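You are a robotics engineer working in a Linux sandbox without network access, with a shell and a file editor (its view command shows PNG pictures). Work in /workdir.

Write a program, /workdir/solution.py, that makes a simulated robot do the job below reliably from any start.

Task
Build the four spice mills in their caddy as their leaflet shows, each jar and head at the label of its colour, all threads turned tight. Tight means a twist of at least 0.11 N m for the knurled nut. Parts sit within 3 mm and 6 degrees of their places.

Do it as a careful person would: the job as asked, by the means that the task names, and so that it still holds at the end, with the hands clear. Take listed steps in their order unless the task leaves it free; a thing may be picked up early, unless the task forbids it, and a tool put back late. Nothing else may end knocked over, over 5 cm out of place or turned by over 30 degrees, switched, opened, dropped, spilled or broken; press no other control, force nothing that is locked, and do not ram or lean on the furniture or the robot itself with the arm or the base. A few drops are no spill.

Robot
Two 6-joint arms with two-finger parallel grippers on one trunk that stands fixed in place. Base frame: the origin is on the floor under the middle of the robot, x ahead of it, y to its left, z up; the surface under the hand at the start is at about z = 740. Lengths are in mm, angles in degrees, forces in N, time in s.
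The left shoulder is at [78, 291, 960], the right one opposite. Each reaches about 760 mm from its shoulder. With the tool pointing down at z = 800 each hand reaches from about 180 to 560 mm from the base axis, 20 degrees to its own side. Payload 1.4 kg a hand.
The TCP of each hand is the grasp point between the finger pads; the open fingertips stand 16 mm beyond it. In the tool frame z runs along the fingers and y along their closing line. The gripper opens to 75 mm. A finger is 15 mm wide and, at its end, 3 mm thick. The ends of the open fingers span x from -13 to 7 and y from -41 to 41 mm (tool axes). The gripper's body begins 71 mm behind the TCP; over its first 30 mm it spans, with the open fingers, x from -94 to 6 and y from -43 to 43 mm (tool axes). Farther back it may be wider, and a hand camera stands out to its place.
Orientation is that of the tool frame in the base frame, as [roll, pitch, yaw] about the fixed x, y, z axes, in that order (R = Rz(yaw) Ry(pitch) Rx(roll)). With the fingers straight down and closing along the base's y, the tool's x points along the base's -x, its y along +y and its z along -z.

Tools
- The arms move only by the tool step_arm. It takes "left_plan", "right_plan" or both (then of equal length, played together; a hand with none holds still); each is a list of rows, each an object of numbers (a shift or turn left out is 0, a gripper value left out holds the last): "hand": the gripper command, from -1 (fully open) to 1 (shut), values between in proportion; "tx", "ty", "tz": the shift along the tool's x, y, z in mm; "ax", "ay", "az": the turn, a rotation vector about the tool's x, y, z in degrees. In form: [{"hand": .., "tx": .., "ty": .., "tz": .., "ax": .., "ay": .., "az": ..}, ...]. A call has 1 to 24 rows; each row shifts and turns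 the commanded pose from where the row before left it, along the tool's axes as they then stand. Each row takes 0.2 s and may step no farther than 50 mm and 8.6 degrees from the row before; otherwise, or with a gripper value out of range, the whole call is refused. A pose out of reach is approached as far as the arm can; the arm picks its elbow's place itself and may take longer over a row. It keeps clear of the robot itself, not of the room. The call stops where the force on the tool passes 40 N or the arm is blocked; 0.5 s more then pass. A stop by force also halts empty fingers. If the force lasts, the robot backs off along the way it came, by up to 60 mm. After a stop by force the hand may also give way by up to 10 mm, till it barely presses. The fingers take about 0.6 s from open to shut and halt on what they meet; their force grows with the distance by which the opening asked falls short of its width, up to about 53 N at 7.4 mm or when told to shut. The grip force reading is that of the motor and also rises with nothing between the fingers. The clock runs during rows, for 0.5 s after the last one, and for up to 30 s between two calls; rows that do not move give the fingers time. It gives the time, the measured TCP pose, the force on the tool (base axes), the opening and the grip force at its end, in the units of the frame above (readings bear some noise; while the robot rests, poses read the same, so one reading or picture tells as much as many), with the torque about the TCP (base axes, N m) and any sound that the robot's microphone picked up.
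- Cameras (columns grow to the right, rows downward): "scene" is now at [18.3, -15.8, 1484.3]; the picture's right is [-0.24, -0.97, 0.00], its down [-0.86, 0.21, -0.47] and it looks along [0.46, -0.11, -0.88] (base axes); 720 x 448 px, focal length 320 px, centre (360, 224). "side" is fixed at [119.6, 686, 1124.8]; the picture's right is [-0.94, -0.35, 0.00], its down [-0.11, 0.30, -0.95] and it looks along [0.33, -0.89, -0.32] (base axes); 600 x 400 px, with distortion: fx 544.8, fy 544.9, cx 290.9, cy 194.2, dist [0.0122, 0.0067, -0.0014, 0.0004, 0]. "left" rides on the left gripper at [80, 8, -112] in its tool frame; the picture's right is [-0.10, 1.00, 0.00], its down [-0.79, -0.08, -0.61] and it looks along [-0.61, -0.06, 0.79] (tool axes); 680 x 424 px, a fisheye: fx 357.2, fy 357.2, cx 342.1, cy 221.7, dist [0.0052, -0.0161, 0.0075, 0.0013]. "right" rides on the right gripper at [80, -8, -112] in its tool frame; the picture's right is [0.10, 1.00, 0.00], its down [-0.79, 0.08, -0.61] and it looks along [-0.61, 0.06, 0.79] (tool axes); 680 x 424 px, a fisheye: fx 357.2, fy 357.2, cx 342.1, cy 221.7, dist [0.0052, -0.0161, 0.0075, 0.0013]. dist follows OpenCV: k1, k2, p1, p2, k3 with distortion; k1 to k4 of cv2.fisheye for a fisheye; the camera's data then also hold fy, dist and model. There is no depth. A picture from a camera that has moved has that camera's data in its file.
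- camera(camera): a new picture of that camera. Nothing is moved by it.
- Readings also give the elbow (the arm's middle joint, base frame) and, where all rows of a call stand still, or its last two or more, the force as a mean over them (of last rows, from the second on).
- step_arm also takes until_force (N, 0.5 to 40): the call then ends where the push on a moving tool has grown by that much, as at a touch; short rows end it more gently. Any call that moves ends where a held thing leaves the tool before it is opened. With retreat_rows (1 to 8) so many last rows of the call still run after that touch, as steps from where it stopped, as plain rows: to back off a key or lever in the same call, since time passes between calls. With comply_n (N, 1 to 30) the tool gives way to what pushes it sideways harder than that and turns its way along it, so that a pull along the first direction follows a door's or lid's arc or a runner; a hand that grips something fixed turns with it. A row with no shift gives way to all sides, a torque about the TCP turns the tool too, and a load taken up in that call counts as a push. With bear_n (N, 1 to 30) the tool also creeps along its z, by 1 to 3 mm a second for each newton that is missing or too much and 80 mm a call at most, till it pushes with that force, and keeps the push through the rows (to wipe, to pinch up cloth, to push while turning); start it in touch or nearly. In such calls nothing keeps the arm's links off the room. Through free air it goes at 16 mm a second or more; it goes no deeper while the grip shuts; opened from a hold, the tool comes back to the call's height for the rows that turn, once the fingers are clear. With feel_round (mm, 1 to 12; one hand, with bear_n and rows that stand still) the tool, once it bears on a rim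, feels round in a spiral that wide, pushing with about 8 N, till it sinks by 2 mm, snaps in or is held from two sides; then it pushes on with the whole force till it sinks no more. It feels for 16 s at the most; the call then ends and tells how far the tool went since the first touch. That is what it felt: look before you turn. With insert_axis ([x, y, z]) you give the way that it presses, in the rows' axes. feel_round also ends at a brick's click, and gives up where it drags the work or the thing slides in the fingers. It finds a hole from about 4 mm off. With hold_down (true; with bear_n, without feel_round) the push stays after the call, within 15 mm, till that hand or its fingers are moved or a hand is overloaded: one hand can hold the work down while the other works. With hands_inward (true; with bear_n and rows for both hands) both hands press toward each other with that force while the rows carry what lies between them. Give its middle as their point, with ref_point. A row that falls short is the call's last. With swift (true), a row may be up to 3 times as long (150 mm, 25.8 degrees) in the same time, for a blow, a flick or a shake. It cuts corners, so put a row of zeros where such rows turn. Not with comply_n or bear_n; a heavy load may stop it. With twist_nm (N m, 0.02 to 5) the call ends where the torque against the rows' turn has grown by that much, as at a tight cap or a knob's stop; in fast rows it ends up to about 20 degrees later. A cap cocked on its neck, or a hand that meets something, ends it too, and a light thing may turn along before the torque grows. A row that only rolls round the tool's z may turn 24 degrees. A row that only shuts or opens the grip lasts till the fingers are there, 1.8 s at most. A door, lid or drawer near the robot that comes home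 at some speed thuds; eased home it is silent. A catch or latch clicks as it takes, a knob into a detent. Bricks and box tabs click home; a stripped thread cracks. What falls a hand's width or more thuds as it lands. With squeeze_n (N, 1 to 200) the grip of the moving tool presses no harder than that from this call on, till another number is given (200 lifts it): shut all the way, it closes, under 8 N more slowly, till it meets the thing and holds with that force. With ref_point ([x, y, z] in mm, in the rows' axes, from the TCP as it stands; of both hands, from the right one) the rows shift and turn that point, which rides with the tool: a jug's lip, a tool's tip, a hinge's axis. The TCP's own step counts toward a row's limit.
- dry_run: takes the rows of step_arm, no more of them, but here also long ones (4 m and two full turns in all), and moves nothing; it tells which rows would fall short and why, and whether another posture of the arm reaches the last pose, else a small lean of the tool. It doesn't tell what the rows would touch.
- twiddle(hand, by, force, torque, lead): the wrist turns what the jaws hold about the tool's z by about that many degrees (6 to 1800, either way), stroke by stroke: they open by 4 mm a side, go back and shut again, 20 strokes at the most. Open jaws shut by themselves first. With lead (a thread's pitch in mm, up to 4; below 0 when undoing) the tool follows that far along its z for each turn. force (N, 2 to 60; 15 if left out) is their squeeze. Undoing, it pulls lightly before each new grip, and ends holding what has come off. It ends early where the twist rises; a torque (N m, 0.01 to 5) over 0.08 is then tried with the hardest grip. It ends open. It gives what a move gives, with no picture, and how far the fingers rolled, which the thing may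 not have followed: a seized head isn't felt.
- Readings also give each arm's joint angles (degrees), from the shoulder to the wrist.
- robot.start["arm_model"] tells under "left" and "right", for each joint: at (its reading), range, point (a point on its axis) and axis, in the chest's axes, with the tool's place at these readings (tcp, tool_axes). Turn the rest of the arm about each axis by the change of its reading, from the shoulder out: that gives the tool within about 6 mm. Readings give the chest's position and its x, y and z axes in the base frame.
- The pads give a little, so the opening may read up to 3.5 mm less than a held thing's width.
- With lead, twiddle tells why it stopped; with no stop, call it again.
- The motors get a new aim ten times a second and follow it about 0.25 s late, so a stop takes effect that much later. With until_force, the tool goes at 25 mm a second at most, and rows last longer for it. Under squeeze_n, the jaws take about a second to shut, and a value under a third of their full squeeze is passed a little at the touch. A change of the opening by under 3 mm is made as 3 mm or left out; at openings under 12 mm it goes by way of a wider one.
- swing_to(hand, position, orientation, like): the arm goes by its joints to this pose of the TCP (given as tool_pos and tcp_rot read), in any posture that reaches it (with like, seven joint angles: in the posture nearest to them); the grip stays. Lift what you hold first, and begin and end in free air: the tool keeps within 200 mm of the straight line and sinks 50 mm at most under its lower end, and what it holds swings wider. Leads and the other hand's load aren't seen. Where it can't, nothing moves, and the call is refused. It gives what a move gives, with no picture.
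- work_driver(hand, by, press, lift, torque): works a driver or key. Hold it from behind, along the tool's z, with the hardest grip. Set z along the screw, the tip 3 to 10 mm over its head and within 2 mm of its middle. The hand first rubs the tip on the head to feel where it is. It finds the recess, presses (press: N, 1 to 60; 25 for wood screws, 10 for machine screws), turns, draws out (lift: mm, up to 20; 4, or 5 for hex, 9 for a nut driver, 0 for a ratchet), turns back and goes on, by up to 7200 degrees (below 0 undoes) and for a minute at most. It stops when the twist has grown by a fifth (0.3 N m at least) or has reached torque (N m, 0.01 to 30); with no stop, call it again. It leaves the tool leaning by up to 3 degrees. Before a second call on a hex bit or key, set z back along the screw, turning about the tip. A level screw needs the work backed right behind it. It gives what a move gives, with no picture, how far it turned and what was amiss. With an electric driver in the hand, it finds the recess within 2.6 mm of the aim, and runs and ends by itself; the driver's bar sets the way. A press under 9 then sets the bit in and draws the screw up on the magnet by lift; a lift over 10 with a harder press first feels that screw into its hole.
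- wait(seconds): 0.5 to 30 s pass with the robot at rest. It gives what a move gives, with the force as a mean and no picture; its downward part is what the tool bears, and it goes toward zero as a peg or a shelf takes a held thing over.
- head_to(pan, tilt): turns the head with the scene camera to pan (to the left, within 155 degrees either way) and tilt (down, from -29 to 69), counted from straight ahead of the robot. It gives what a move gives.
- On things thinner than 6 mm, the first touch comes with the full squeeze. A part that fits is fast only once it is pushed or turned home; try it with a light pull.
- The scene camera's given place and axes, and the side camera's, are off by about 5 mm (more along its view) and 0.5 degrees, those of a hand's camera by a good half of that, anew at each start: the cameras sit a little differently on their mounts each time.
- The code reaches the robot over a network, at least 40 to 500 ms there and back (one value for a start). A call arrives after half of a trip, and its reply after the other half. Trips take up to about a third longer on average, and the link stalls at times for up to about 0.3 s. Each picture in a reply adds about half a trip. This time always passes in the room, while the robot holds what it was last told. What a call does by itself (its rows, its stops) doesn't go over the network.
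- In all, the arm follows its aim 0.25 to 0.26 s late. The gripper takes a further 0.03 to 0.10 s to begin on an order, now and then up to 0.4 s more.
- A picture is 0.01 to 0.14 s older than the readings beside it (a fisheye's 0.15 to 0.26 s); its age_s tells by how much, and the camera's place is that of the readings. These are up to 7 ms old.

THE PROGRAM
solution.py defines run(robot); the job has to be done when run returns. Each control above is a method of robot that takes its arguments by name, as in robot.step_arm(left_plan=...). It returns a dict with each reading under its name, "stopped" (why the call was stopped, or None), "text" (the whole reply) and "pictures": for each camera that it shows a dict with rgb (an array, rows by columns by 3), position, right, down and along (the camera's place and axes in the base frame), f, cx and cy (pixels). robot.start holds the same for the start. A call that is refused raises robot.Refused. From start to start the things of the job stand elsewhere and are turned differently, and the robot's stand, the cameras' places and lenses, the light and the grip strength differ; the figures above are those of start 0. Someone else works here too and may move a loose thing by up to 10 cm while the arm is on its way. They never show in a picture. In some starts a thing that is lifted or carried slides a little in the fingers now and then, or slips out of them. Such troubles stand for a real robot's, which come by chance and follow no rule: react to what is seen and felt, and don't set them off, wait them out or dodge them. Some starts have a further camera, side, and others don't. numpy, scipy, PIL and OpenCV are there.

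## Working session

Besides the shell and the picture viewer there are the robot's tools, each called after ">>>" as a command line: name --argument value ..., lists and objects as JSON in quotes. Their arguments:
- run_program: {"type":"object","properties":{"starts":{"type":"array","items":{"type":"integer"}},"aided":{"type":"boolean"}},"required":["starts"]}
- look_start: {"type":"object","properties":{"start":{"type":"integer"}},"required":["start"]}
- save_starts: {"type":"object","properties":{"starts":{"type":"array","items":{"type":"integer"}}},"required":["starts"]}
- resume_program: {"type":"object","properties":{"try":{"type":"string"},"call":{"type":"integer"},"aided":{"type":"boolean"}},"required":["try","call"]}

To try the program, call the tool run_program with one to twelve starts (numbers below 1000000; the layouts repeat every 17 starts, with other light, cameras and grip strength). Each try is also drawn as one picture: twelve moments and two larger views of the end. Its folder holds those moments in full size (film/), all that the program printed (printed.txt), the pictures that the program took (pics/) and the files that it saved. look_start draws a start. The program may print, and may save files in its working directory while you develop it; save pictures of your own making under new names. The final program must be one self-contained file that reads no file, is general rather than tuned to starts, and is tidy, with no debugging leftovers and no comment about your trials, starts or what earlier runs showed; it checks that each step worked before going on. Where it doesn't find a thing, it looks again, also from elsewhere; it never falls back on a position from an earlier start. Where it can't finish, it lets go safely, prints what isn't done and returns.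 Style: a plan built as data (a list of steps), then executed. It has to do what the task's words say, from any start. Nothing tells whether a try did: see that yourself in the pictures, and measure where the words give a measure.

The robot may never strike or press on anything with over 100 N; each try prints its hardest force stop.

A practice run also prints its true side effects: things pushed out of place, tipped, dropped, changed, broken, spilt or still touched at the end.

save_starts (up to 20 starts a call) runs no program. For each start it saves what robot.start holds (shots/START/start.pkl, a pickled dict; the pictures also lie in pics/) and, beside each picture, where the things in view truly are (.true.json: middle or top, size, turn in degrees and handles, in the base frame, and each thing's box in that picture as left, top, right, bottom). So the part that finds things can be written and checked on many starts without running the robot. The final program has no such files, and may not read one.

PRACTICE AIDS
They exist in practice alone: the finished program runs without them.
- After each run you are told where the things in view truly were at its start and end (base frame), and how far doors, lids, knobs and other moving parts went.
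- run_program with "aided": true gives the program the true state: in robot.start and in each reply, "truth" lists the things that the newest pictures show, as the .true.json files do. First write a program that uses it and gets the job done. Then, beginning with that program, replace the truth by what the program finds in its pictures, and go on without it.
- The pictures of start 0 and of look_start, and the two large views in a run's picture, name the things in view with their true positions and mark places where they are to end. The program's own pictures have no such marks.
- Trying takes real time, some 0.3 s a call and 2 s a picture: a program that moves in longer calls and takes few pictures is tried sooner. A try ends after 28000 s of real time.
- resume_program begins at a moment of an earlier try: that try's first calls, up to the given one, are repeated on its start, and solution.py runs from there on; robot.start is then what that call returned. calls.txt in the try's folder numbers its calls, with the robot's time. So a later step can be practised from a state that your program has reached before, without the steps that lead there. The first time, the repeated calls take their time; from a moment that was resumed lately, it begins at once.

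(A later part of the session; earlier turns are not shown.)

```bash
cd /workdir && cat src/30_calib.py src/40_shapes.py src/45_find.py
```

```text
# ---------------------------------------------------------------- calibration

def matched_rays(views):
    """Rays (camera axes) of features that two views share, with the numbers of the two views."""
    finder = cv2.SIFT_create(1200, contrastThreshold=0.02, enable_precise_upscale=True)
    features = []
    for view in views:
        points, codes = finder.detectAndCompute(cv2.cvtColor(view.rgb, cv2.COLOR_RGB2GRAY), view.clear())
        features.append((view.bearings([p.pt for p in points]), np.sqrt(codes / codes.sum(1, keepdims=True))))
    pairs, rays = [], []
    for i, (rays_i, codes_i) in enumerate(features):
        for j, (rays_j, codes_j) in enumerate(features[:i]):
            likeness = codes_i @ codes_j.T
            every, best = np.arange(len(codes_i)), likeness.argmax(1)
            top, mutual = likeness[every, best], likeness.argmax(0)[best] == every
            likeness[every, best] = 0
            ratio = (1 - top) / (1.001 - likeness.max(1))
            kept = [k for k in np.argsort(ratio)[:150] if ratio[k] < 0.55 and mutual[k]]
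            if len(kept) >= 12:
                pairs += [(i, j)] * len(kept)
                rays += [(rays_i[k], rays_j[best[k]]) for k in kept]
    return np.array(pairs), np.array(rays)


def calibrate(arms, views):
    """Fit each arm's joint offsets, camera mount and base so that the rays of shared features meet; gives where."""
    pairs, rays = matched_rays(views)
    if len(pairs) < 500:
        raise Trouble("the hand cameras see too little to calibrate the arms")
    doubts = [2 * DEG] * 6 + [3.0] * 3 + [0.3 * DEG] * 3 + [8.0] * 3 + [0.4 * DEG] * 2
    size = len(doubts)
    first = {side: size * k for k, side in enumerate(arms)}
    shared = size * len(arms)
    spread = np.r_[np.tile(doubts, len(arms)), np.tile([0.3] * 3 + [0.06 * DEG] * 3, len(views))]
    mounts = {side: arm.mount for side, arm in arms.items()}

    def camera(view, values):
        arm, (place, axes) = arms[view.side], mounts[view.side]
        arm.offsets = values[:6].copy()
        arm.mount = place + values[6:9], turn(values[9:12]) @ axes
        arm.chain.tilt = turn(np.r_[values[15:17], 0])
        arm.chain.shift = arm.chain.points[1] - arm.chain.tilt @ arm.chain.points[1] + values[12:15]
        view.tcp, view.tool = arm.chain.pose(view.joints + arm.offsets)
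        return view.tcp + view.tool @ arm.mount[0], view.tool @ arm.mount[1]

    def miss(base, a, b):
        across_a, across_b = np.cross(base, a), np.cross(base, b)
        return 357 * (across_a * b).sum(1) / np.sqrt((across_a ** 2 + across_b ** 2).sum(1) + 1e-9)

    x = np.zeros(len(spread))
    nudges = np.diag([0.01] * 3 + [1e-5] * 3)
    for scale in (30, 20, 12, 8, 5, 3, 2, 1.5, 1, 0.8, 0.6, 0.6, 0.6, 0.6, 0.6, 0.6):
        link = np.zeros((len(views), 6, len(x)))
        for k, view in enumerate(views):
            at, own = first[view.side], slice(shared + 6 * k, shared + 6 * k + 6)
            nudged = [camera(view, x[at:at + size] + step) for step in np.eye(size) * 1e-5]
            place, axes = camera(view, x[at:at + size])
            for n, (place2, axes2) in enumerate(nudged):
                link[k, :, at + n] = np.r_[place2 - place, turn_of(axes2 @ axes.T)] / 1e-5
            link[k, :, own] = np.eye(6) * (scale < 3)
            view.place, view.axes = place + x[own][:3], turn(x[own][3:]) @ axes
        places, axes = np.array([v.place for v in views]), np.array([v.axes for v in views])
        a, b = np.einsum("nkij,nkj->kni", axes[pairs], rays)
        base = places[pairs[:, 1]] - places[pairs[:, 0]]
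        error = miss(base, a, b)
        slopes = [(miss(base - n[:3], a + np.cross(n[3:], a), b) - error) / n.sum() for n in nudges]
        slopes += [(miss(base + n[:3], a, b + np.cross(n[3:], b)) - error) / n.sum() for n in nudges]
        normal = np.cross(a, b)
        reach = (np.cross(base, b) * normal).sum(1) / (normal ** 2).sum(1)
        height = places[pairs[:, 0], 2] + reach * a[:, 2]
        weight = ((reach > 80) & (reach < 1200) & (height > 600)) / (1 + (error / scale) ** 2) / scale
        slopes = np.array(slopes).T * weight[:, None]
        columns = (6 * pairs[:, :, None] + np.arange(6)).ravel()
        design = sparse.csr_matrix((slopes.ravel(), columns, 12 * np.arange(len(pairs) + 1)), (len(pairs), 6 * len(views)))
        link = link.reshape(-1, len(x))
        curvature = link.T @ ((design.T @ design) @ link) + np.diag(spread ** -2.0)
        x -= np.linalg.solve(curvature, link.T @ (design.T @ (error * weight)) + x / spread ** 2)
    agreeing = np.mean(np.abs(error) < 1)
    DEV.update(x=x, agreeing=agreeing, pairs=pairs, error=error, points=places[pairs[:, 0]] + reach[:, None] * a, cov=np.linalg.inv(curvature))  #DEV
    sides = np.array([view.side for view in views])[pairs]
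    across = np.mean(np.abs(error[sides[:, 0] != sides[:, 1]]) < 1)
    note('calibration', round(agreeing, 2), round(across, 2), np.degrees(x[:6]), np.degrees(x[17:23]), x[34:].reshape(-1, 6)[:, :3].std(0))  #DEV
    if min(agreeing, across) < 0.25:
        raise Trouble("the arms could not be calibrated")
    return (places[pairs[:, 0]] + reach[:, None] * a)[np.abs(error) < 0.5]


# ---------------------------------------------------------------- outlines

def circle(radius, height, count=48):
    angle = (np.arange(count) + 0.5) * 2 * np.pi / count
    outward = np.stack([np.cos(angle), np.sin(angle), 0 * angle], -1)
    return radius * outward + height * UP, outward


def rim(radius, height, facing=0, count=48):
    """A level circle: all of it, or the part of an outer (1) or inner (-1) wall's foot that faces the eye."""
    points, outward = circle(radius, height, count)

    def edge(eye):
        seen = facing * (unit(eye - points) * outward).sum(1) > (0.12 if facing else -1)
        return points[seen], np.cross(UP, outward)[seen]
    return edge


def flanks(foot, top, count=8):
    """The two side contours of a cone from foot to top, each given as radius and height."""
    share = (np.arange(count)[:, None] + 0.5) / count
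    radius, height = ((1 - share) * foot + share * top).T
    slope = (top[0] - foot[0]) / (top[1] - foot[1])

    def edge(eye):
        cosine = (foot[0] + slope * (eye[2] - foot[1])) / (np.hypot(eye[0], eye[1]) + 1e-9)
        if abs(cosine) > 0.9:
            return np.zeros((2, 0, 3))
        angle = np.arctan2(eye[1], eye[0]) + np.repeat([1, -1], count) * np.arccos(cosine)
        outward = np.stack([np.cos(angle), np.sin(angle), 0 * angle], -1)
        return np.tile(radius, 2)[:, None] * outward + np.tile(height, 2)[:, None] * UP, unit(slope * outward + UP)
    return edge


def line(start, end, normal=UP, count=8):
    """A straight edge of a face; it shows where the face does."""
    start, end = np.array(start, float), np.array(end, float)
    points = start + (np.arange(count)[:, None] + 0.5) / count * (end - start)

    def edge(eye):
        seen = unit(eye - points) @ normal > 0.15
        return points[seen], np.tile(unit(end - start), (seen.sum(), 1))
    return edge


def outline(edges, eye):
    points, tangents = zip(*(edge(eye) for edge in edges))
    return np.concatenate(points), np.concatenate(tangents)


def edge_field(rgb, blur=0.8, reach=2.5, floor=0.035):
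    """Strength and doubled direction of the edges at each pixel, freed of their contrast."""
    image = cv2.GaussianBlur(np.sqrt(rgb.astype(np.float32) + 4), (0, 0), blur)
    across, down = (cv2.Scharr(image, -1, *order, scale=1 / 32) for order in ((1, 0), (0, 1)))
    level = cv2.GaussianBlur((across ** 2 + down ** 2).sum(2), (0, 0), reach) + 3 * floor ** 2
    return np.dstack([(across ** 2 - down ** 2).sum(2), 2 * (across * down).sum(2)]) / level[..., None]


def sample(image, pixels):
    pixels = pixels.astype(np.float32)
    return cv2.remap(image, pixels[..., 0], pixels[..., 1], cv2.INTER_LINEAR)


class Match:
    """How well a thing's outline lies on the edges of some views, for poses near a given one."""

    def __init__(self, edges, views, place, axes=np.eye(3), hidden=None):
        self.terms, self.count = [], 0
        for view in views:
            points, tangents = outline(edges, (view.place - place) @ axes)
            if not len(points):
                continue
            world = place + points @ axes.T
            pixels = view.project(world)
            along = view.project(world + 0.1 * tangents @ axes.T) - pixels
            seen = view.shows(pixels) & (np.linalg.norm(along, axis=1) > 0.01)
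            if hidden is not None:
                seen &= ~hidden(view, world)
            if seen.sum() > 0.25 * len(points):
                x, y = unit(along[seen]).T
                self.terms.append((view, points[seen], np.stack([y * y - x * x, -2 * x * y], -1)))
                self.count += seen.sum()

    def each(self, places, axes):
        """Support of each point in each view, for a list of poses."""
        for view, points, direction in self.terms:
            world = places[:, None] + points @ np.swapaxes(axes, -1, -2)
            yield np.maximum((sample(view.edges(), view.project(world)) * direction).sum(-1), -0.3)

    def __call__(self, places, axes):
        return sum((support.sum(1) for support in self.each(places, axes)), np.zeros(len(places))) / max(self.count, 1)


# ---------------------------------------------------------------- the things of the job

TABLE = 740.0
AREA = (200, 800, -620, 380)
POCKETS = 78.0 * np.array([1.5, 0.5, -0.5, -1.5])
COLOURS = {"blue": (40, 80, 160), "red": (165, 45, 45), "black": (50, 50, 50), "green": (50, 125, 65)}


def rectangle(x, y, half_x, half_y, height):
    corners = [(x + a * half_x, y + b * half_y, height) for a, b in ((1, 1), (-1, 1), (-1, -1), (1, -1))]
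    return [line(corners[k - 1], corners[k], count=5) for k in range(4)]


def jar_face(axes):
    edges = [((22.5, -18, z), (22.5, 18, z)) for z in (31.5, 49.5)]
    edges += [((22.5, y, 32), (22.5, y, 49)) for y in (-18, 18)] + [((21, y, 8), (21, y, 62)) for y in (-21, 21)]
    return [line(axes @ start, axes @ end, axes[:, 0], 6) for start, end in edges]


COLLAR = [rim(18.8, 91.3), rim(16.3, 91.3), rim(18.8, 79, 1), flanks((18.8, 79), (18.8, 91), 4), flanks((2.7, 96), (2.7, 118))]
GLASS = [edge for k in range(4) for edge in jar_face(about_z(k * np.pi / 2))]
OUTLINES = {
    "jar": COLLAR + GLASS,
    "ring": [rim(15.2, 17), rim(11.2, 17), rim(15.2, 0, 1), flanks((15.2, 0), (15.2, 17), 5)],
    "cone": [rim(7.3, 26, count=24), rim(3.2, 26, count=16), rim(9.8, 0, 1, 32),
             flanks((9.9, 0), (7.8, 15), 5), flanks((7.3, 16), (7.3, 26), 4)],
    "head": [rim(22.5, 30, count=64), rim(3, 30, count=16), rim(22.6, 0, 1, 64), flanks((22.7, 0), (22.7, 29))],
    "nut": [rim(7.6, 14, count=32), rim(11, 10.5, count=32), rim(11, 0, 1, 32), flanks((11, 0), (11, 10.5), 3)],
    "caddy": [edge for y in POCKETS for edge in rectangle(0, y, 24.5, 24.5, 28.7) + rectangle(0, y, 29.5, 29.5, 28.7)
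              + rectangle(-42.8, y, 7.5, 30.8, 11.5)],
}
# Solids: half length, half width, rounding, bottom, top.
SOLIDS = {
    "jar": [(21, 21, 1.5, 0, 77), (0, 0, 18.8, 77, 91.3), (0, 0, 2.7, 91, 119.5)],
    "ring": [(0, 0, 15.2, 0, 17)],
    "cone": [(0, 0, 9.8, 0, 5), (0, 0, 8.3, 5, 15), (0, 0, 7.3, 15, 26)],
    "head": [(0, 0, 22.7, 0, 30)],
    "nut": [(0, 0, 11, 0, 10.5), (0, 0, 8.5, 10, 14)],
    "caddy": [(29.5, 146.5, 0, 0, 28.7), (54, 156, 0, 0, 11.5)],
    "leaflet": [(3, 215, 0, -20, 310)],
    "bench": [(150, 500, 0, -300, 0)],
}
TOPS = {"jar": (91.3, [18.8, 16.3]), "head": (30, [22.5]), "ring": (17, [15.2, 11.2]), "cone": (26, [7.3, 3.2]), "nut": (12.5, [7.6, 11])}


class Thing:
    """A thing of a kind, with the place of its foot's middle and its axes."""

    def __init__(self, kind, place, axes=np.eye(3), score=0.0):
        self.kind, self.place, self.axes, self.score, self.colour = kind, np.array(place, float), axes, score, None

    def __str__(self):
        return f"{self.colour} {self.kind}" if self.colour else self.kind

    @property
    def yaw(self):
        return np.arctan2(self.axes[1, 0], self.axes[0, 0])

    def distance(self, points):
        x, y, z = np.moveaxis((points - self.place) @ self.axes, -1, 0)
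        nearest = np.inf
        for half_x, half_y, rounding, bottom, top in SOLIDS[self.kind]:
            a, b = np.abs(x) - half_x, np.abs(y) - half_y
            aside = np.hypot(np.maximum(a, 0), np.maximum(b, 0)) + np.minimum(np.maximum(a, b), 0) - rounding
            nearest = np.minimum(nearest, np.maximum(aside, np.maximum(bottom - z, z - top)))
        return nearest

    def hull(self):
        """Points on its surface."""
        outward = circle(1, 0, 12)[1]
        return np.concatenate([outward * (rounding + 1.3 * half) + height * UP
                               for half, _, rounding, bottom, top in SOLIDS[self.kind] for height in (bottom, top)])


def covered_by(things):
    """A test of which points these things hide from a view."""
    def hidden(view, points):
        probes = points + np.geomspace(1.5, 220, 26)[:, None, None] * unit(view.place - points)
        probes = np.where(np.linalg.norm(probes - points, axis=-1, keepdims=True) < np.linalg.norm(view.place - points[0]), probes, view.place)
        return np.any([(thing.distance(probes) < -1.0).any(0) for thing in things] + [np.zeros(len(points), bool)], 0)
    return hidden


def nearby(views, place, reach=430):
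    return [view for view in views if np.linalg.norm(view.place - place) < reach]


def refine(thing, views, sideways=3.0, upward=0.0, edges=None, hidden=None):
    """Move and turn a standing thing to where its outline fits several views best."""
    edges = edges or OUTLINES[thing.kind]
    turning = {"jar": 3.0, "caddy": 1.0}.get(thing.kind, 0.0) * DEG * (edges is not COLLAR)
    for reach, rise, step in ((sideways, upward, 1.0), (0.75, min(upward, 0.75), 0.25)):
        match = Match(edges, views, thing.place, thing.axes, hidden)
        places = thing.place + lattice(span(reach, step), span(reach, step), span(rise, step))
        thing.place = places[match(places, thing.axes).argmax()]
        axes = about_z(span(1, 0.1) * turning) @ thing.axes
        scores = match(np.tile(thing.place, (len(axes), 1)), axes)
        thing.axes, thing.score = axes[scores.argmax()], scores.max()
    thing.seen = len(match.terms)
    return thing


def fit(thing, views, doubts, reach=4.0, hidden=None, frame=np.eye(3), edges=None):
    """The pose near a thing's present one that fits close views best, and its score.

    `doubts` tell how well its place (mm) and its turn (degrees) along the axes of `frame` are known.
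    """
    edges = edges or OUTLINES[thing.kind]
    doubts = np.array(doubts) * [1, 1, 1, DEG, DEG, DEG] + 1e-9
    middle = SOLIDS[thing.kind][0][4] / 2 * UP

    def poses(changes):
        axes = turn(changes[:, 3:] @ frame.T) @ thing.axes
        return thing.place + changes[:, :3] @ frame.T + (thing.axes - axes) @ middle, axes

    match = Match(edges, views, thing.place, thing.axes, hidden)
    sight = unit((views[0].place - thing.place) @ frame)
    across = np.linalg.svd(sight[None])[2][1:]
    changes = np.pad(lattice(span(reach, 0.4), span(reach, 0.4)) @ across, ((0, 0), (0, 3)))
    mean = changes[match(*poses(changes)).argmax()]
    mean[:3] -= sight * (mean[:3] @ (sight / doubts[:3] ** 2)) / (sight @ (sight / doubts[:3] ** 2))
    place, axes = poses(mean[None])
    match = Match(edges, views, place[0], axes[0], hidden)
    spread, chance = np.diag(np.minimum(doubts, [1, 1, 1] + [4 * DEG] * 3) ** 2), np.random.default_rng(0)
    for _ in range(14):
        changes = mean + chance.standard_normal((240, 6)) @ np.linalg.cholesky(spread + np.diag((0.01 * doubts) ** 2)).T
        merit = 8 * match(*poses(changes)) - 2 * np.log1p((changes / doubts) ** 2 / 4).sum(1)
        best = changes[np.argsort(-merit)[:30]]
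        mean, spread = best.mean(0), 0.3 * spread + 0.7 * (best - mean).T @ (best - mean) / len(best)
    place, axes = poses(mean[None])
    return Thing(thing.kind, place[0], axes[0], match(place, axes)[0])


def jar_axes(jar, views):
    turns = about_z(np.arange(-45, 45, 2.0) * DEG)
    return turns[np.argmax([Match(GLASS, views, jar.place, axes)(jar.place[None], axes)[0] for axes in turns])]


def level_cells(area, cell, height):
    return np.dstack(np.meshgrid(np.arange(*area[:2], cell), np.arange(*area[2:], cell), [height], indexing="ij"))


def level_field(views, height, area, cell):
    """The edges of all views, laid on one level and averaged."""
    cells, total, count = level_cells(area, cell, height), 0, 0
    for view in views:
        pixels = view.project(cells)
        near = np.linalg.norm(cells - view.place, axis=-1) < 450
        seen = cv2.erode((view.shows(pixels) & near).astype(np.uint8), np.ones((5, 5)))
        total, count = total + edge_field(sample(view.rgb, pixels), 0.8, 3.0, 0.05) * seen[..., None], count + seen
    return cells, total / (count[..., None] + 2.0).astype(np.float32)


def correlate(field, points, tangents, cell):
    """Support, at each cell, of level edges about that cell."""
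    half = int(np.abs(points[:, :2]).max() / cell) + 4
    kernel = np.zeros((2 * half + 1, 2 * half + 1, 2), np.float32)
    y, x = tangents[:, :2].T
    np.add.at(kernel, tuple((points[:, :2] / cell + half).round().astype(int).T), np.stack([y * y - x * x, -2 * x * y], -1))
    kernel = cv2.GaussianBlur(kernel, (0, 0), 0.7) / len(points)
    return sum(cv2.filter2D(field[..., k], -1, kernel[..., k], borderType=cv2.BORDER_CONSTANT) for k in (0, 1))


def candidates(kind, views, known=(), area=AREA, count=10, upward=0.0, cell=1.25):
    """The likeliest standing things of a kind, apart from the known things, the best first."""
    height, radii = TOPS[kind]
    cells, field = level_field(views, TABLE + height, area, cell)
    support = correlate(field, *outline([rim(radius, 0, count=120) for radius in radii], UP), cell)
    peaks = np.argwhere(support == ndimage.maximum_filter(support, 15))
    found = []
    for row, column in peaks[np.argsort(-support[tuple(peaks.T)])]:
        thing = Thing(kind, cells[row, column] - height * UP)
        if len(found) == count or any(other.distance(thing.place + 5 * UP) < 0.6 * max(radii) for other in [*known, *found]):
            continue
        near, hidden = nearby(views, thing.place), covered_by([t for t in known if np.linalg.norm(t.place - thing.place) < 250])
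        if kind == "jar":
            thing.axes = jar_axes(refine(thing, near, 3, upward, COLLAR), near)
        found.append(refine(thing, near, 3, upward, hidden=hidden))
    return sorted(found, key=lambda thing: -thing.score)


def find_caddy(views, upward=8.0, cell=1.5):
    found = []
    for height in span(upward, 4):
        cells, field = level_field(views, TABLE + height + 28.7, AREA, cell)
        points, tangents = outline(OUTLINES["caddy"], 1000 * UP)
        rims = points[:, 2] > 20
        for axes in about_z(span(45, 1.5) * DEG):
            support = correlate(field, points[rims] @ axes.T, tangents[rims] @ axes.T, cell)
            found.append(Thing("caddy", cells.reshape(-1, 3)[support.argmax()] - 28.7 * UP, axes, support.max()))
    caddy = max(found, key=lambda thing: thing.score)
    return refine(caddy, nearby(views, caddy.place), 3, 4)


def colour_at(points, views, hidden):
    """The usual colour at some points, over the views that show them."""
    colours = [np.zeros((0, 3))]
    for view in views:
        pixels = view.project(points)
        colours.append(sample(view.rgb, pixels[None])[0][view.shows(pixels) & ~hidden(view, points)])
    return np.median(np.concatenate(colours), 0)


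def name_colours(seen):
    """Share out the four colours' names among four colours seen."""
    def hue(rgb):
        logs = np.log(np.array(rgb, float) + 8)
        return logs - logs.mean(-1, keepdims=True)
    unlike = np.linalg.norm(hue(seen)[:, None] - 0.7 * hue(list(COLOURS.values())), axis=-1)
    return [list(COLOURS)[k] for k in linear_sum_assignment(unlike ** 2)[1]]
```

```bash
cd /workdir && cat src/50_room.py src/55_plan.py src/60_job.py
```

```text
# ---------------------------------------------------------------- keeping clear

def hand_balls(width):
    """Centres (tool frame) and radii of balls that stand for the hand, its wrist and its camera."""
    slices = [(16.5, -11, 3), (4, -17, 7), (-12, -28, 11), (-30, -42, 18), (-50, -64, 26), (-62, -90, 27)]
    balls = [(x, side * (width / 2 + y), z, 0) for z, back, thickness in slices
             for x in np.linspace(back, 6, 3) for y in (0, thickness) for side in (1, -1)]
    balls += [(x, y, -68, 2) for x in np.linspace(-92, 4, 5) for y in np.linspace(-40, 40, 5)]
    balls += [(-44, 0, -110, 42), (-44, 0, -166, 48), (15, 0, -122, 12), (45, 0, -122, 12), (84, 0, -118, 24)]
    return np.array(balls, float)


class Room:
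    """What stands on and round the table."""

    CELL = 5.0

    def __init__(self):
        self.things = [Thing("bench", (15, 0, 872))]
        self.free = None

    def without(self, *things):
        return [thing for thing in self.things if thing not in things]

    def map_table(self, views):
        """Note how far each spot of the table lies from anything that is not bare table or a known thing."""
        cells = level_cells(AREA, self.CELL, TABLE)
        apart = np.min([thing.distance(cells + 5 * UP) for thing in self.things if thing.kind in TOPS], 0)
        votes, count = 0, 0
        for view in views:
            pixels = view.project(cells)
            seen = view.shows(pixels)
            logs = np.log(sample(cv2.blur(view.rgb, (3, 3)), pixels) + 8.0)
            tint, bare = logs[..., 2] - logs[..., 0], seen & (apart > 8) & (apart < 20)
            if bare.sum() > 30:
                usual = np.median(tint[bare])
                votes, count = votes + (seen & (np.abs(tint - usual) < max(0.5 * abs(usual), 0.08))), count + seen
        known = np.min([thing.distance(cells + 5 * UP) for thing in self.things], 0) < 12
        self.free = ndimage.distance_transform_edt((votes > 0.35 * count) | known) * self.CELL

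    def bare_round(self, points):
        cells = (points[..., :2] - [AREA[0], AREA[2]]) / self.CELL
        return ndimage.map_coordinates(self.free, np.moveaxis(cells, -1, 0), order=1, mode="nearest")

    def gap(self, tcp, rot, balls, things=None):
        """The least room (mm) that balls in the tool's frame have, at each of several poses."""
        points = tcp[..., None, :] + balls[:, :3] @ np.swapaxes(rot, -1, -2)
        room = points[..., 2] - TABLE + 4
        low, high = points.reshape(-1, 3).min(0), points.reshape(-1, 3).max(0)
        for thing in self.things if things is None else things:
            if thing.kind not in TOPS or np.linalg.norm(np.clip(thing.place, low, high)[:2] - thing.place[:2]) < 90:
                room = np.minimum(room, thing.distance(points))
        return (room - balls[:, 3]).min(-1)

    def crowding(self, tcp, rot, balls):
        """How far (mm) low parts of the hand come into the unknown things on the table."""
        points = tcp[..., None, :] + balls[:, :3] @ np.swapaxes(rot, -1, -2)
        depth = np.minimum(TABLE + 30 - points[..., 2], 8 - self.bare_round(points)) + balls[:, 3]
        return np.clip(depth.max(-1), 0, 10)


def find_leaflet(points, caddy):
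    """The upright plane of features behind the caddy."""
    local = (points - caddy.place) @ caddy.axes
    local = local[(np.abs(local - [170, 0, 180]) < [140, 220, 130]).all(1)]
    terms, weights = np.c_[np.ones(len(local)), local[:, 1:]], np.ones(len(local))
    if len(local) < 100:
        return []
    for scale in (30, 10, 5, 3, 2, 2):
        plane = np.linalg.lstsq(terms * weights[:, None], local[:, 0] * weights, rcond=None)[0]
        weights = 1 / (1 + ((local[:, 0] - terms @ plane) / scale) ** 2)
    normal = unit(np.r_[1, -plane[1:]])
    level = unit(np.cross(UP, normal))
    return [Thing("leaflet", caddy.place + caddy.axes @ [plane[0], 0, 0], caddy.axes @ np.array([normal, level, np.cross(normal, level)]).T)]


# ---------------------------------------------------------------- choosing grips

PAD = np.array([-1.0, 0.0, 11.0])
# Per kind: height of the fingertips over its foot, its width there, the opening and the squeeze.
GRIPS = {"jar": (49, 45, 68, 25), "ring": (8, 30, 46, 12), "cone": (17.5, 14.5, 32, 12), "head": (10, 45.5, 62, 15), "nut": (2, 22, 38, 15)}
LEANS = np.arange(-15, 56, 5) * DEG
HEADINGS = span(135, 7.5) * DEG
RISES = np.array([0, 15, 30, 45, 65, 85, 105, 125, 150.0])


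def grip_pose(kind, foot, rot):
    """Where the TCP stands when the tool, with these axes, holds a standing thing."""
    lowest = np.maximum(-(rot @ ([4.5, 0, 16] - PAD))[..., 2], -(rot @ ([-10, 0, 16] - PAD))[..., 2])
    return foot + (GRIPS[kind][0] + lowest)[..., None] * UP - rot @ PAD


def lane(tcp, rot, rise):
    """The way out of a working pose: straight up at first, then also back along the tool."""
    rise = np.asarray(rise)[..., None]
    return tcp + np.minimum(rise, 45) * UP + np.maximum(rise - 45, 0) * unit(UP - rot[..., 2])


def posture_cost(arm, q):
    low, high = arm.chain.limits.T + arm.offsets
    tight = np.minimum(np.minimum(q - low, high - q).min(-1), (q[..., 2] - arm.offsets[2] - STRAIGHT - 12 * DEG) / 2) / DEG
    return np.maximum(12 - tight, 0) / 8 + ((q[..., 4] / DEG - 90) / 45) ** 2 + (q[..., 5] / DEG / 90) ** 2


class Grip:
    """A way for an arm to hold a standing thing at a place, with the length of the lane that leads there."""

    def __init__(self, arm, rot, rise, cost):
        self.arm, self.rot, self.rise, self.cost = arm, rot, rise, cost


def grips_at(room, arm, thing, beside, own=()):
    """The best grip for each lean on a thing, among the things beside it; its own supports may be touched."""
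    headings = thing.yaw + span(180, 90) * DEG if thing.kind == "jar" else HEADINGS
    leans, headings = lattice(LEANS, headings).T
    rot = attitude(headings, leans)
    tcp = lane(grip_pose(thing.kind, thing.place, rot)[:, None], rot[:, None], RISES)
    q = arm.chain.solve(tcp, np.broadcast_to(rot[:, None], tcp.shape + (3,)))
    reached = arm.reaches(q)
    kept = reached[:, :4].all(1)
    if not kept.any():
        return {}
    leans, rot, tcp, q, reached = leans[kept], rot[kept][:, None], tcp[kept], q[kept], reached[kept]
    balls = hand_balls(GRIPS[thing.kind][2])
    carried = np.pad(thing.hull(), ((0, 0), (0, 1))), thing.place + tcp - tcp[:, :1], thing.axes
    others = [other for other in beside if other not in own]
    gap = room.gap(tcp, rot, balls, others)
    gap[:, 1:] = np.minimum(gap, room.gap(*carried[1:], carried[0], others))[:, 1:]
    spare = np.minimum(room.gap(tcp, rot, balls, [*beside, thing]), room.gap(*carried[1:], carried[0], beside))
    usable = np.cumprod(reached & (gap > 3), 1) * (RISES >= 45)
    end = np.argmax(usable * np.minimum(spare, 20), 1)
    every = np.arange(len(end))
    cost = (posture_cost(arm, q[:, 0]) + ((leans / DEG - 10) / 25) ** 2 + np.maximum(20 - spare[every, end], 0) / 4
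            + np.maximum(10 - np.minimum.accumulate(gap, 1)[every, end], 0) / 3 + room.crowding(tcp[:, 0], rot[:, 0], balls) / 3)
    best = {}
    for k in np.argsort(cost):
        if usable[k, end[k]] and spare[k, end[k]] > 8:
            best.setdefault(leans[k], Grip(arm, rot[k, 0], RISES[end[k]], cost[k]))
    return best


def best_pair(takes, gives):
    """The cheapest pair of grips of one arm with the same lean, or None."""
    pairs = [(take[lean], give[lean]) for take, give in zip(takes, gives) for lean in take if lean in give]
    return min(pairs, key=lambda pair: pair[0].cost + pair[1].cost, default=None)


def free_spots(room, beside, radius, count=14):
    """Bare spots of the table, spread out, those near both arms first."""
    cells = level_cells(AREA, 10.0, TABLE).reshape(-1, 3)
    space = np.min([other.distance(cells + 5 * UP) for other in beside] + [room.bare_round(cells)], 0) - radius
    merit = np.hypot(cells[:, 0] - 330, cells[:, 1] + 50) - 4 * np.minimum(space, 40)
    spots = []
    for k in np.argsort(merit):
        if space[k] > 15 and len(spots) < count and all(np.linalg.norm(cells[k] - spot) > 55 for spot in spots):
            spots.append(cells[k])
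    return spots


def plan_carry(room, arms, thing, goal, own=()):
    """The next leg on a thing's way to its goal: a grip to take it, a grip to give it and where it then stands.

    Where no one grip serves both ends well, the leg ends on a bare spot of the table.
    """
    beside = room.without(thing)
    takes = [grips_at(room, arm, thing, beside) for arm in arms]
    gives = [grips_at(room, arm, goal, beside, own) for arm in arms]
    legs, direct = [], best_pair(takes, gives)
    if direct:
        legs.append((direct[0].cost + direct[1].cost, *direct, goal))
    if any(takes) and any(gives) and (not direct or legs[0][0] > 9):
        for spot in free_spots(room, beside, np.linalg.norm(thing.hull()[:, :2], axis=1).max()):
            for yaw in span(30, 30) * DEG if thing.kind == "jar" else [0.0]:
                stop = Thing(thing.kind, spot, about_z(yaw))
                there = [grips_at(room, arm, stop, beside) for arm in arms]
                first, second = best_pair(takes, there), best_pair(there, gives)
                if first and second:
                    legs.append((3 + 0.5 * (first[1].cost + second[0].cost) + first[0].cost + second[1].cost, *first, stop))
    if not legs:
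        raise Trouble(f"no arm can {'take' if not any(takes) else 'bring'} the {thing}")
    return min(legs, key=lambda leg: leg[0])[1:]


# ---------------------------------------------------------------- moving about and looking

# Poses for the first look round: TCP, heading, lean and sway.
SURVEY = {
    "right": [(290, -460, 950, -10, -6, 0), (400, -470, 920, 25, 25, 6), (430, -350, 900, -30, 38, -5), (330, -330, 900, 45, 0, 5),
              (400, -260, 900, -55, 5, 0), (260, -200, 970, -15, -10, -8), (430, -180, 920, 5, 22, 8), (380, -120, 910, 70, 10, -6),
              (400, -60, 930, -40, 8, 0), (440, -20, 950, 15, 38, -6), (290, -30, 940, 45, -2, 8), (370, 70, 940, 10, 20, 0)],
    "left": [(280, 260, 970, -20, -8, 0), (420, 280, 940, -45, 15, 6), (450, 220, 950, 5, 38, -6), (370, 170, 930, 40, 5, 6),
             (260, 130, 960, -10, -6, -8), (430, 110, 930, -10, 20, 0), (380, 60, 930, -85, 8, -6), (450, 20, 940, -30, 40, 8),
             (370, 10, 930, 15, 14, 0), (290, -30, 940, -55, 4, 6), (380, -110, 925, -20, 30, -6)]}
SURE = 0.8


class Hands:
    """Both arms in their room; one works while the other waits aside."""

    def __init__(self, robot):
        self.arms = {side: Arm(robot, side) for side in ("left", "right")}
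        self.room = Room()
        self.busy = None
        self.load = None

    def balls(self, arm):
        balls = hand_balls(arm.width)
        if self.load is None:
            return balls
        return np.r_[balls, np.pad(self.load.place + self.load.hull() @ self.load.axes.T, ((0, 0), (0, 1)))]

    def travel(self, arm, tcp, rot, width=None):
        """Go to a pose in free air, drawing up as far as the things on the way need."""
        if self.busy not in (None, arm):
            self.park()
        self.busy = arm
        ends, balls = (arm.links(), arm.joints_for(tcp, rot)), self.balls(arm)
        if width is not None:
            balls = np.r_[balls, hand_balls(width)]

        def drawn_up(q, share):
            high = q.copy()
            high[1:4] = 3 * DEG, 95 * DEG, min(q[1:4].sum() - 98 * DEG, 78 * DEG)
            return q + share * (high - q)

        def gaps(start, end):
            path = np.linspace(start, end, int(np.abs(end - start).max() / DEG / 2) + 2)
            return self.room.gap(*map(np.array, zip(*map(arm.chain.pose, path))), balls)

        shares = (0, 0.15, 0.3, 0.5, 0.75, 1)
        leads = [{share: gaps(q, drawn_up(q, share)) for share in shares} for q in ends]
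        ways = []
        for pair in sorted(itertools.product(shares, shares), key=sum):
            vias = [drawn_up(q, share) for q, share in zip(ends, pair)]
            gap = np.r_[leads[0][pair[0]], gaps(*vias), leads[1][pair[1]][::-1]]
            steps = np.arange(len(gap))
            wanted = np.minimum(24, np.minimum(gap[0] + 1.5 * steps, gap[-1] + 1.5 * steps[::-1]) - 4)
            ways.append(((gap - wanted).min(), vias))
            if ways[-1][0] > 0:
                break
        spare, vias = max(ways, key=lambda way: way[0])
        if spare < -14:
            raise Trouble(f"the {arm.side} arm has no free way")
        goals = [via for via, end in zip(vias, ends) if np.abs(via - end).max() > DEG]
        arm.sweep(*goals, ends[1], hand=None if width is None else 1 - width / 37.5)

    def park(self):
        if self.busy is not None:
            self.travel(self.busy, *self.busy.aside)
            self.busy = None

    def look_at(self, place, unlike=(), distance=230, arms=None):
        """A new view of a place, from a clear line of sight and another side than some earlier views."""
        heading, lean, away = lattice(span(120, 15) * DEG, np.arange(-10, 51, 10) * DEG, distance + np.array([0, 50, 100, 160])).T
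        rot = attitude(heading, lean)
        sight = rot @ [-np.sin(17 * DEG), 0, np.cos(17 * DEG)]
        eye = place - away[:, None] * sight
        tcp = eye - rot @ [80, 0, -112]
        probes = place - np.arange(20, 200, 12.0)[:, None, None] * sight
        blocking = [thing for thing in self.room.things if thing.distance(place) > 12 or thing.kind not in TOPS]
        cost = away / 100 + ((np.arccos(-sight[:, 2]) / DEG - 35) / 25) ** 2
        cost += np.clip(12 - np.min([thing.distance(probes).min(0) for thing in blocking], 0), 0, 20) / 5
        for view in unlike:
            cost += np.maximum(40 - np.arccos(np.clip(sight @ unit(place - view.place), -1, 1)) / DEG, 0) / 12
        cost[self.room.gap(tcp, rot, hand_balls(75)) < 28] = np.inf
        choices = []
        for arm in arms or self.arms.values():
            q = arm.chain.solve(tcp, rot)
            total = np.where(arm.reaches(q), cost + 0.5 * posture_cost(arm, q) + 1.0 * (arm is not self.busy), np.inf)
            choices.append((total.min(), arm, total.argmin()))
        total, arm, k = min(choices, key=lambda choice: choice[0])
        if total == np.inf:
            return []
        self.travel(arm, tcp[k], rot[k], 75)
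        return [arm.look()]

    def move_frame(self, rot, shift, views):
        """Turn and shift the frame in which the arms, some views and the things are told."""
        for arm in self.arms.values():
            arm.chain.tilt, arm.chain.shift = rot @ arm.chain.tilt, rot @ arm.chain.shift + shift
        for view in views:
            view.tcp, view.tool = rot @ view.tcp + shift, rot @ view.tool
            view.place, view.axes = rot @ view.place + shift, rot @ view.axes
        for thing in self.room.things[1:]:
            thing.place = rot @ thing.place + shift

    def look_round(self):
        views = []
        for arm in self.arms.values():
            arm.sweep(arm.chain.solve(*arm.aside))
        for side, poses in SURVEY.items():
            arm = self.arms[side]
            for *tcp, heading, lean, sway in poses:
                arm.sweep(arm.chain.solve(np.array(tcp, float), attitude(heading * DEG, lean * DEG) @ turn([sway * DEG, 0, 0])))
                views.append(arm.look())
            arm.sweep(arm.chain.solve(*arm.aside))
        return views

    def take_stock(self, views, upward=0.0):
        """List the parts that the views show for sure; gives the doubtful ones that might make up the full count."""
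        self.room.things = [thing for thing in self.room.things if thing.kind not in TOPS]
        doubtful = []
        for kind in TOPS:
            found = candidates(kind, views, self.room.things, upward=upward)
            sure = [thing for thing in found if thing.score > SURE and thing.seen > 1][:4]
            note(kind, [(t.place.round().tolist(), round(t.score, 2), t.seen) for t in found[:6]])  #DEV
            self.room.things += sure
            doubtful += [thing for thing in found if thing not in sure][:2 * (4 - len(sure))]
        return doubtful

    def survey(self):
        """Calibrate the arms, level their frame on the table and find everything."""
        views = self.look_round()
        points = calibrate(self.arms, views)
        self.caddy = find_caddy(views)
        if self.caddy.score < SURE:
            raise Trouble("the caddy was not found")
        self.room.things += [self.caddy] + find_leaflet(points, self.caddy)
        self.move_frame(np.eye(3), (TABLE - self.caddy.place[2]) * UP, views)
        self.take_stock(views, upward=4)
        marks = np.array([thing.place for thing in self.room.things if thing.kind in ("caddy", "ring", "cone", "head")])
        middle = marks.mean(0)
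        slope = np.linalg.lstsq(np.r_[marks[:, :2] - middle[:2], 100 * np.eye(2)], np.r_[marks[:, 2] - middle[2], 0, 0], rcond=None)[0]
        rot = turn([-slope[1], slope[0], 0])
        self.move_frame(rot, np.r_[middle[:2], TABLE] - rot @ middle, views)
        note('level', slope / DEG, middle, [round(t.place[2] - TABLE, 1) for t in self.room.things[1:]])  #DEV
        corners = [(-120, 330), (0, 330), (120, 290), (65, 100), (65, -100), (120, -290), (0, -330), (-120, -330)]
        for x, y in corners * 2:
            place = self.caddy.place + self.caddy.axes @ [x, y, 10]
            good = [view for view in nearby(views, place, 330) if view.shows(view.project(place[None]))[0]
                    and not covered_by(self.room.things)(view, place[None])[0]]
            if len(good) < 3:
                views += self.look_at(place, good, 260)
        for _ in range(3):
            doubtful = self.take_stock(views)
            if not doubtful:
                break
            for thing in doubtful:
                views += self.look_at(thing.place, nearby(views, thing.place, 300))
        refine(self.caddy, nearby(views, self.caddy.place), 1, 1, hidden=covered_by(self.room.without(self.caddy)))
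        self.room.map_table(views)
        self.name_things(views)
        return views

    def name_things(self, views):
        patch = lattice(span(1, 0.5), span(1, 0.5))
        spots = {"head": circle(10, 30, 12)[0],
                 "jar": np.concatenate([np.c_[np.full(25, 22.5), patch * [15, 7] + [0, 40.5]] @ about_z(k * np.pi / 2) for k in range(4)])}
        for kind, points in spots.items():
            things = [thing for thing in self.room.things if thing.kind == kind]
            hidden = covered_by(self.room.things)
            seen = [colour_at(thing.place + points @ thing.axes.T, nearby(views, thing.place), hidden) for thing in things]
            for thing, colour in zip(things, name_colours(seen)):
                thing.colour = colour
            note(kind, seen, [t.colour for t in things])  #DEV
        labels = [self.caddy.place + np.c_[patch * [6, 28] + [-42.8, y], np.full(25, 11.5)] @ self.caddy.axes.T for y in POCKETS]
        seen = [colour_at(points, nearby(views, self.caddy.place), covered_by(self.room.things)) for points in labels]
        self.pockets = dict(zip(name_colours(seen), POCKETS))
        note('pockets', seen, self.pockets)  #DEV
```

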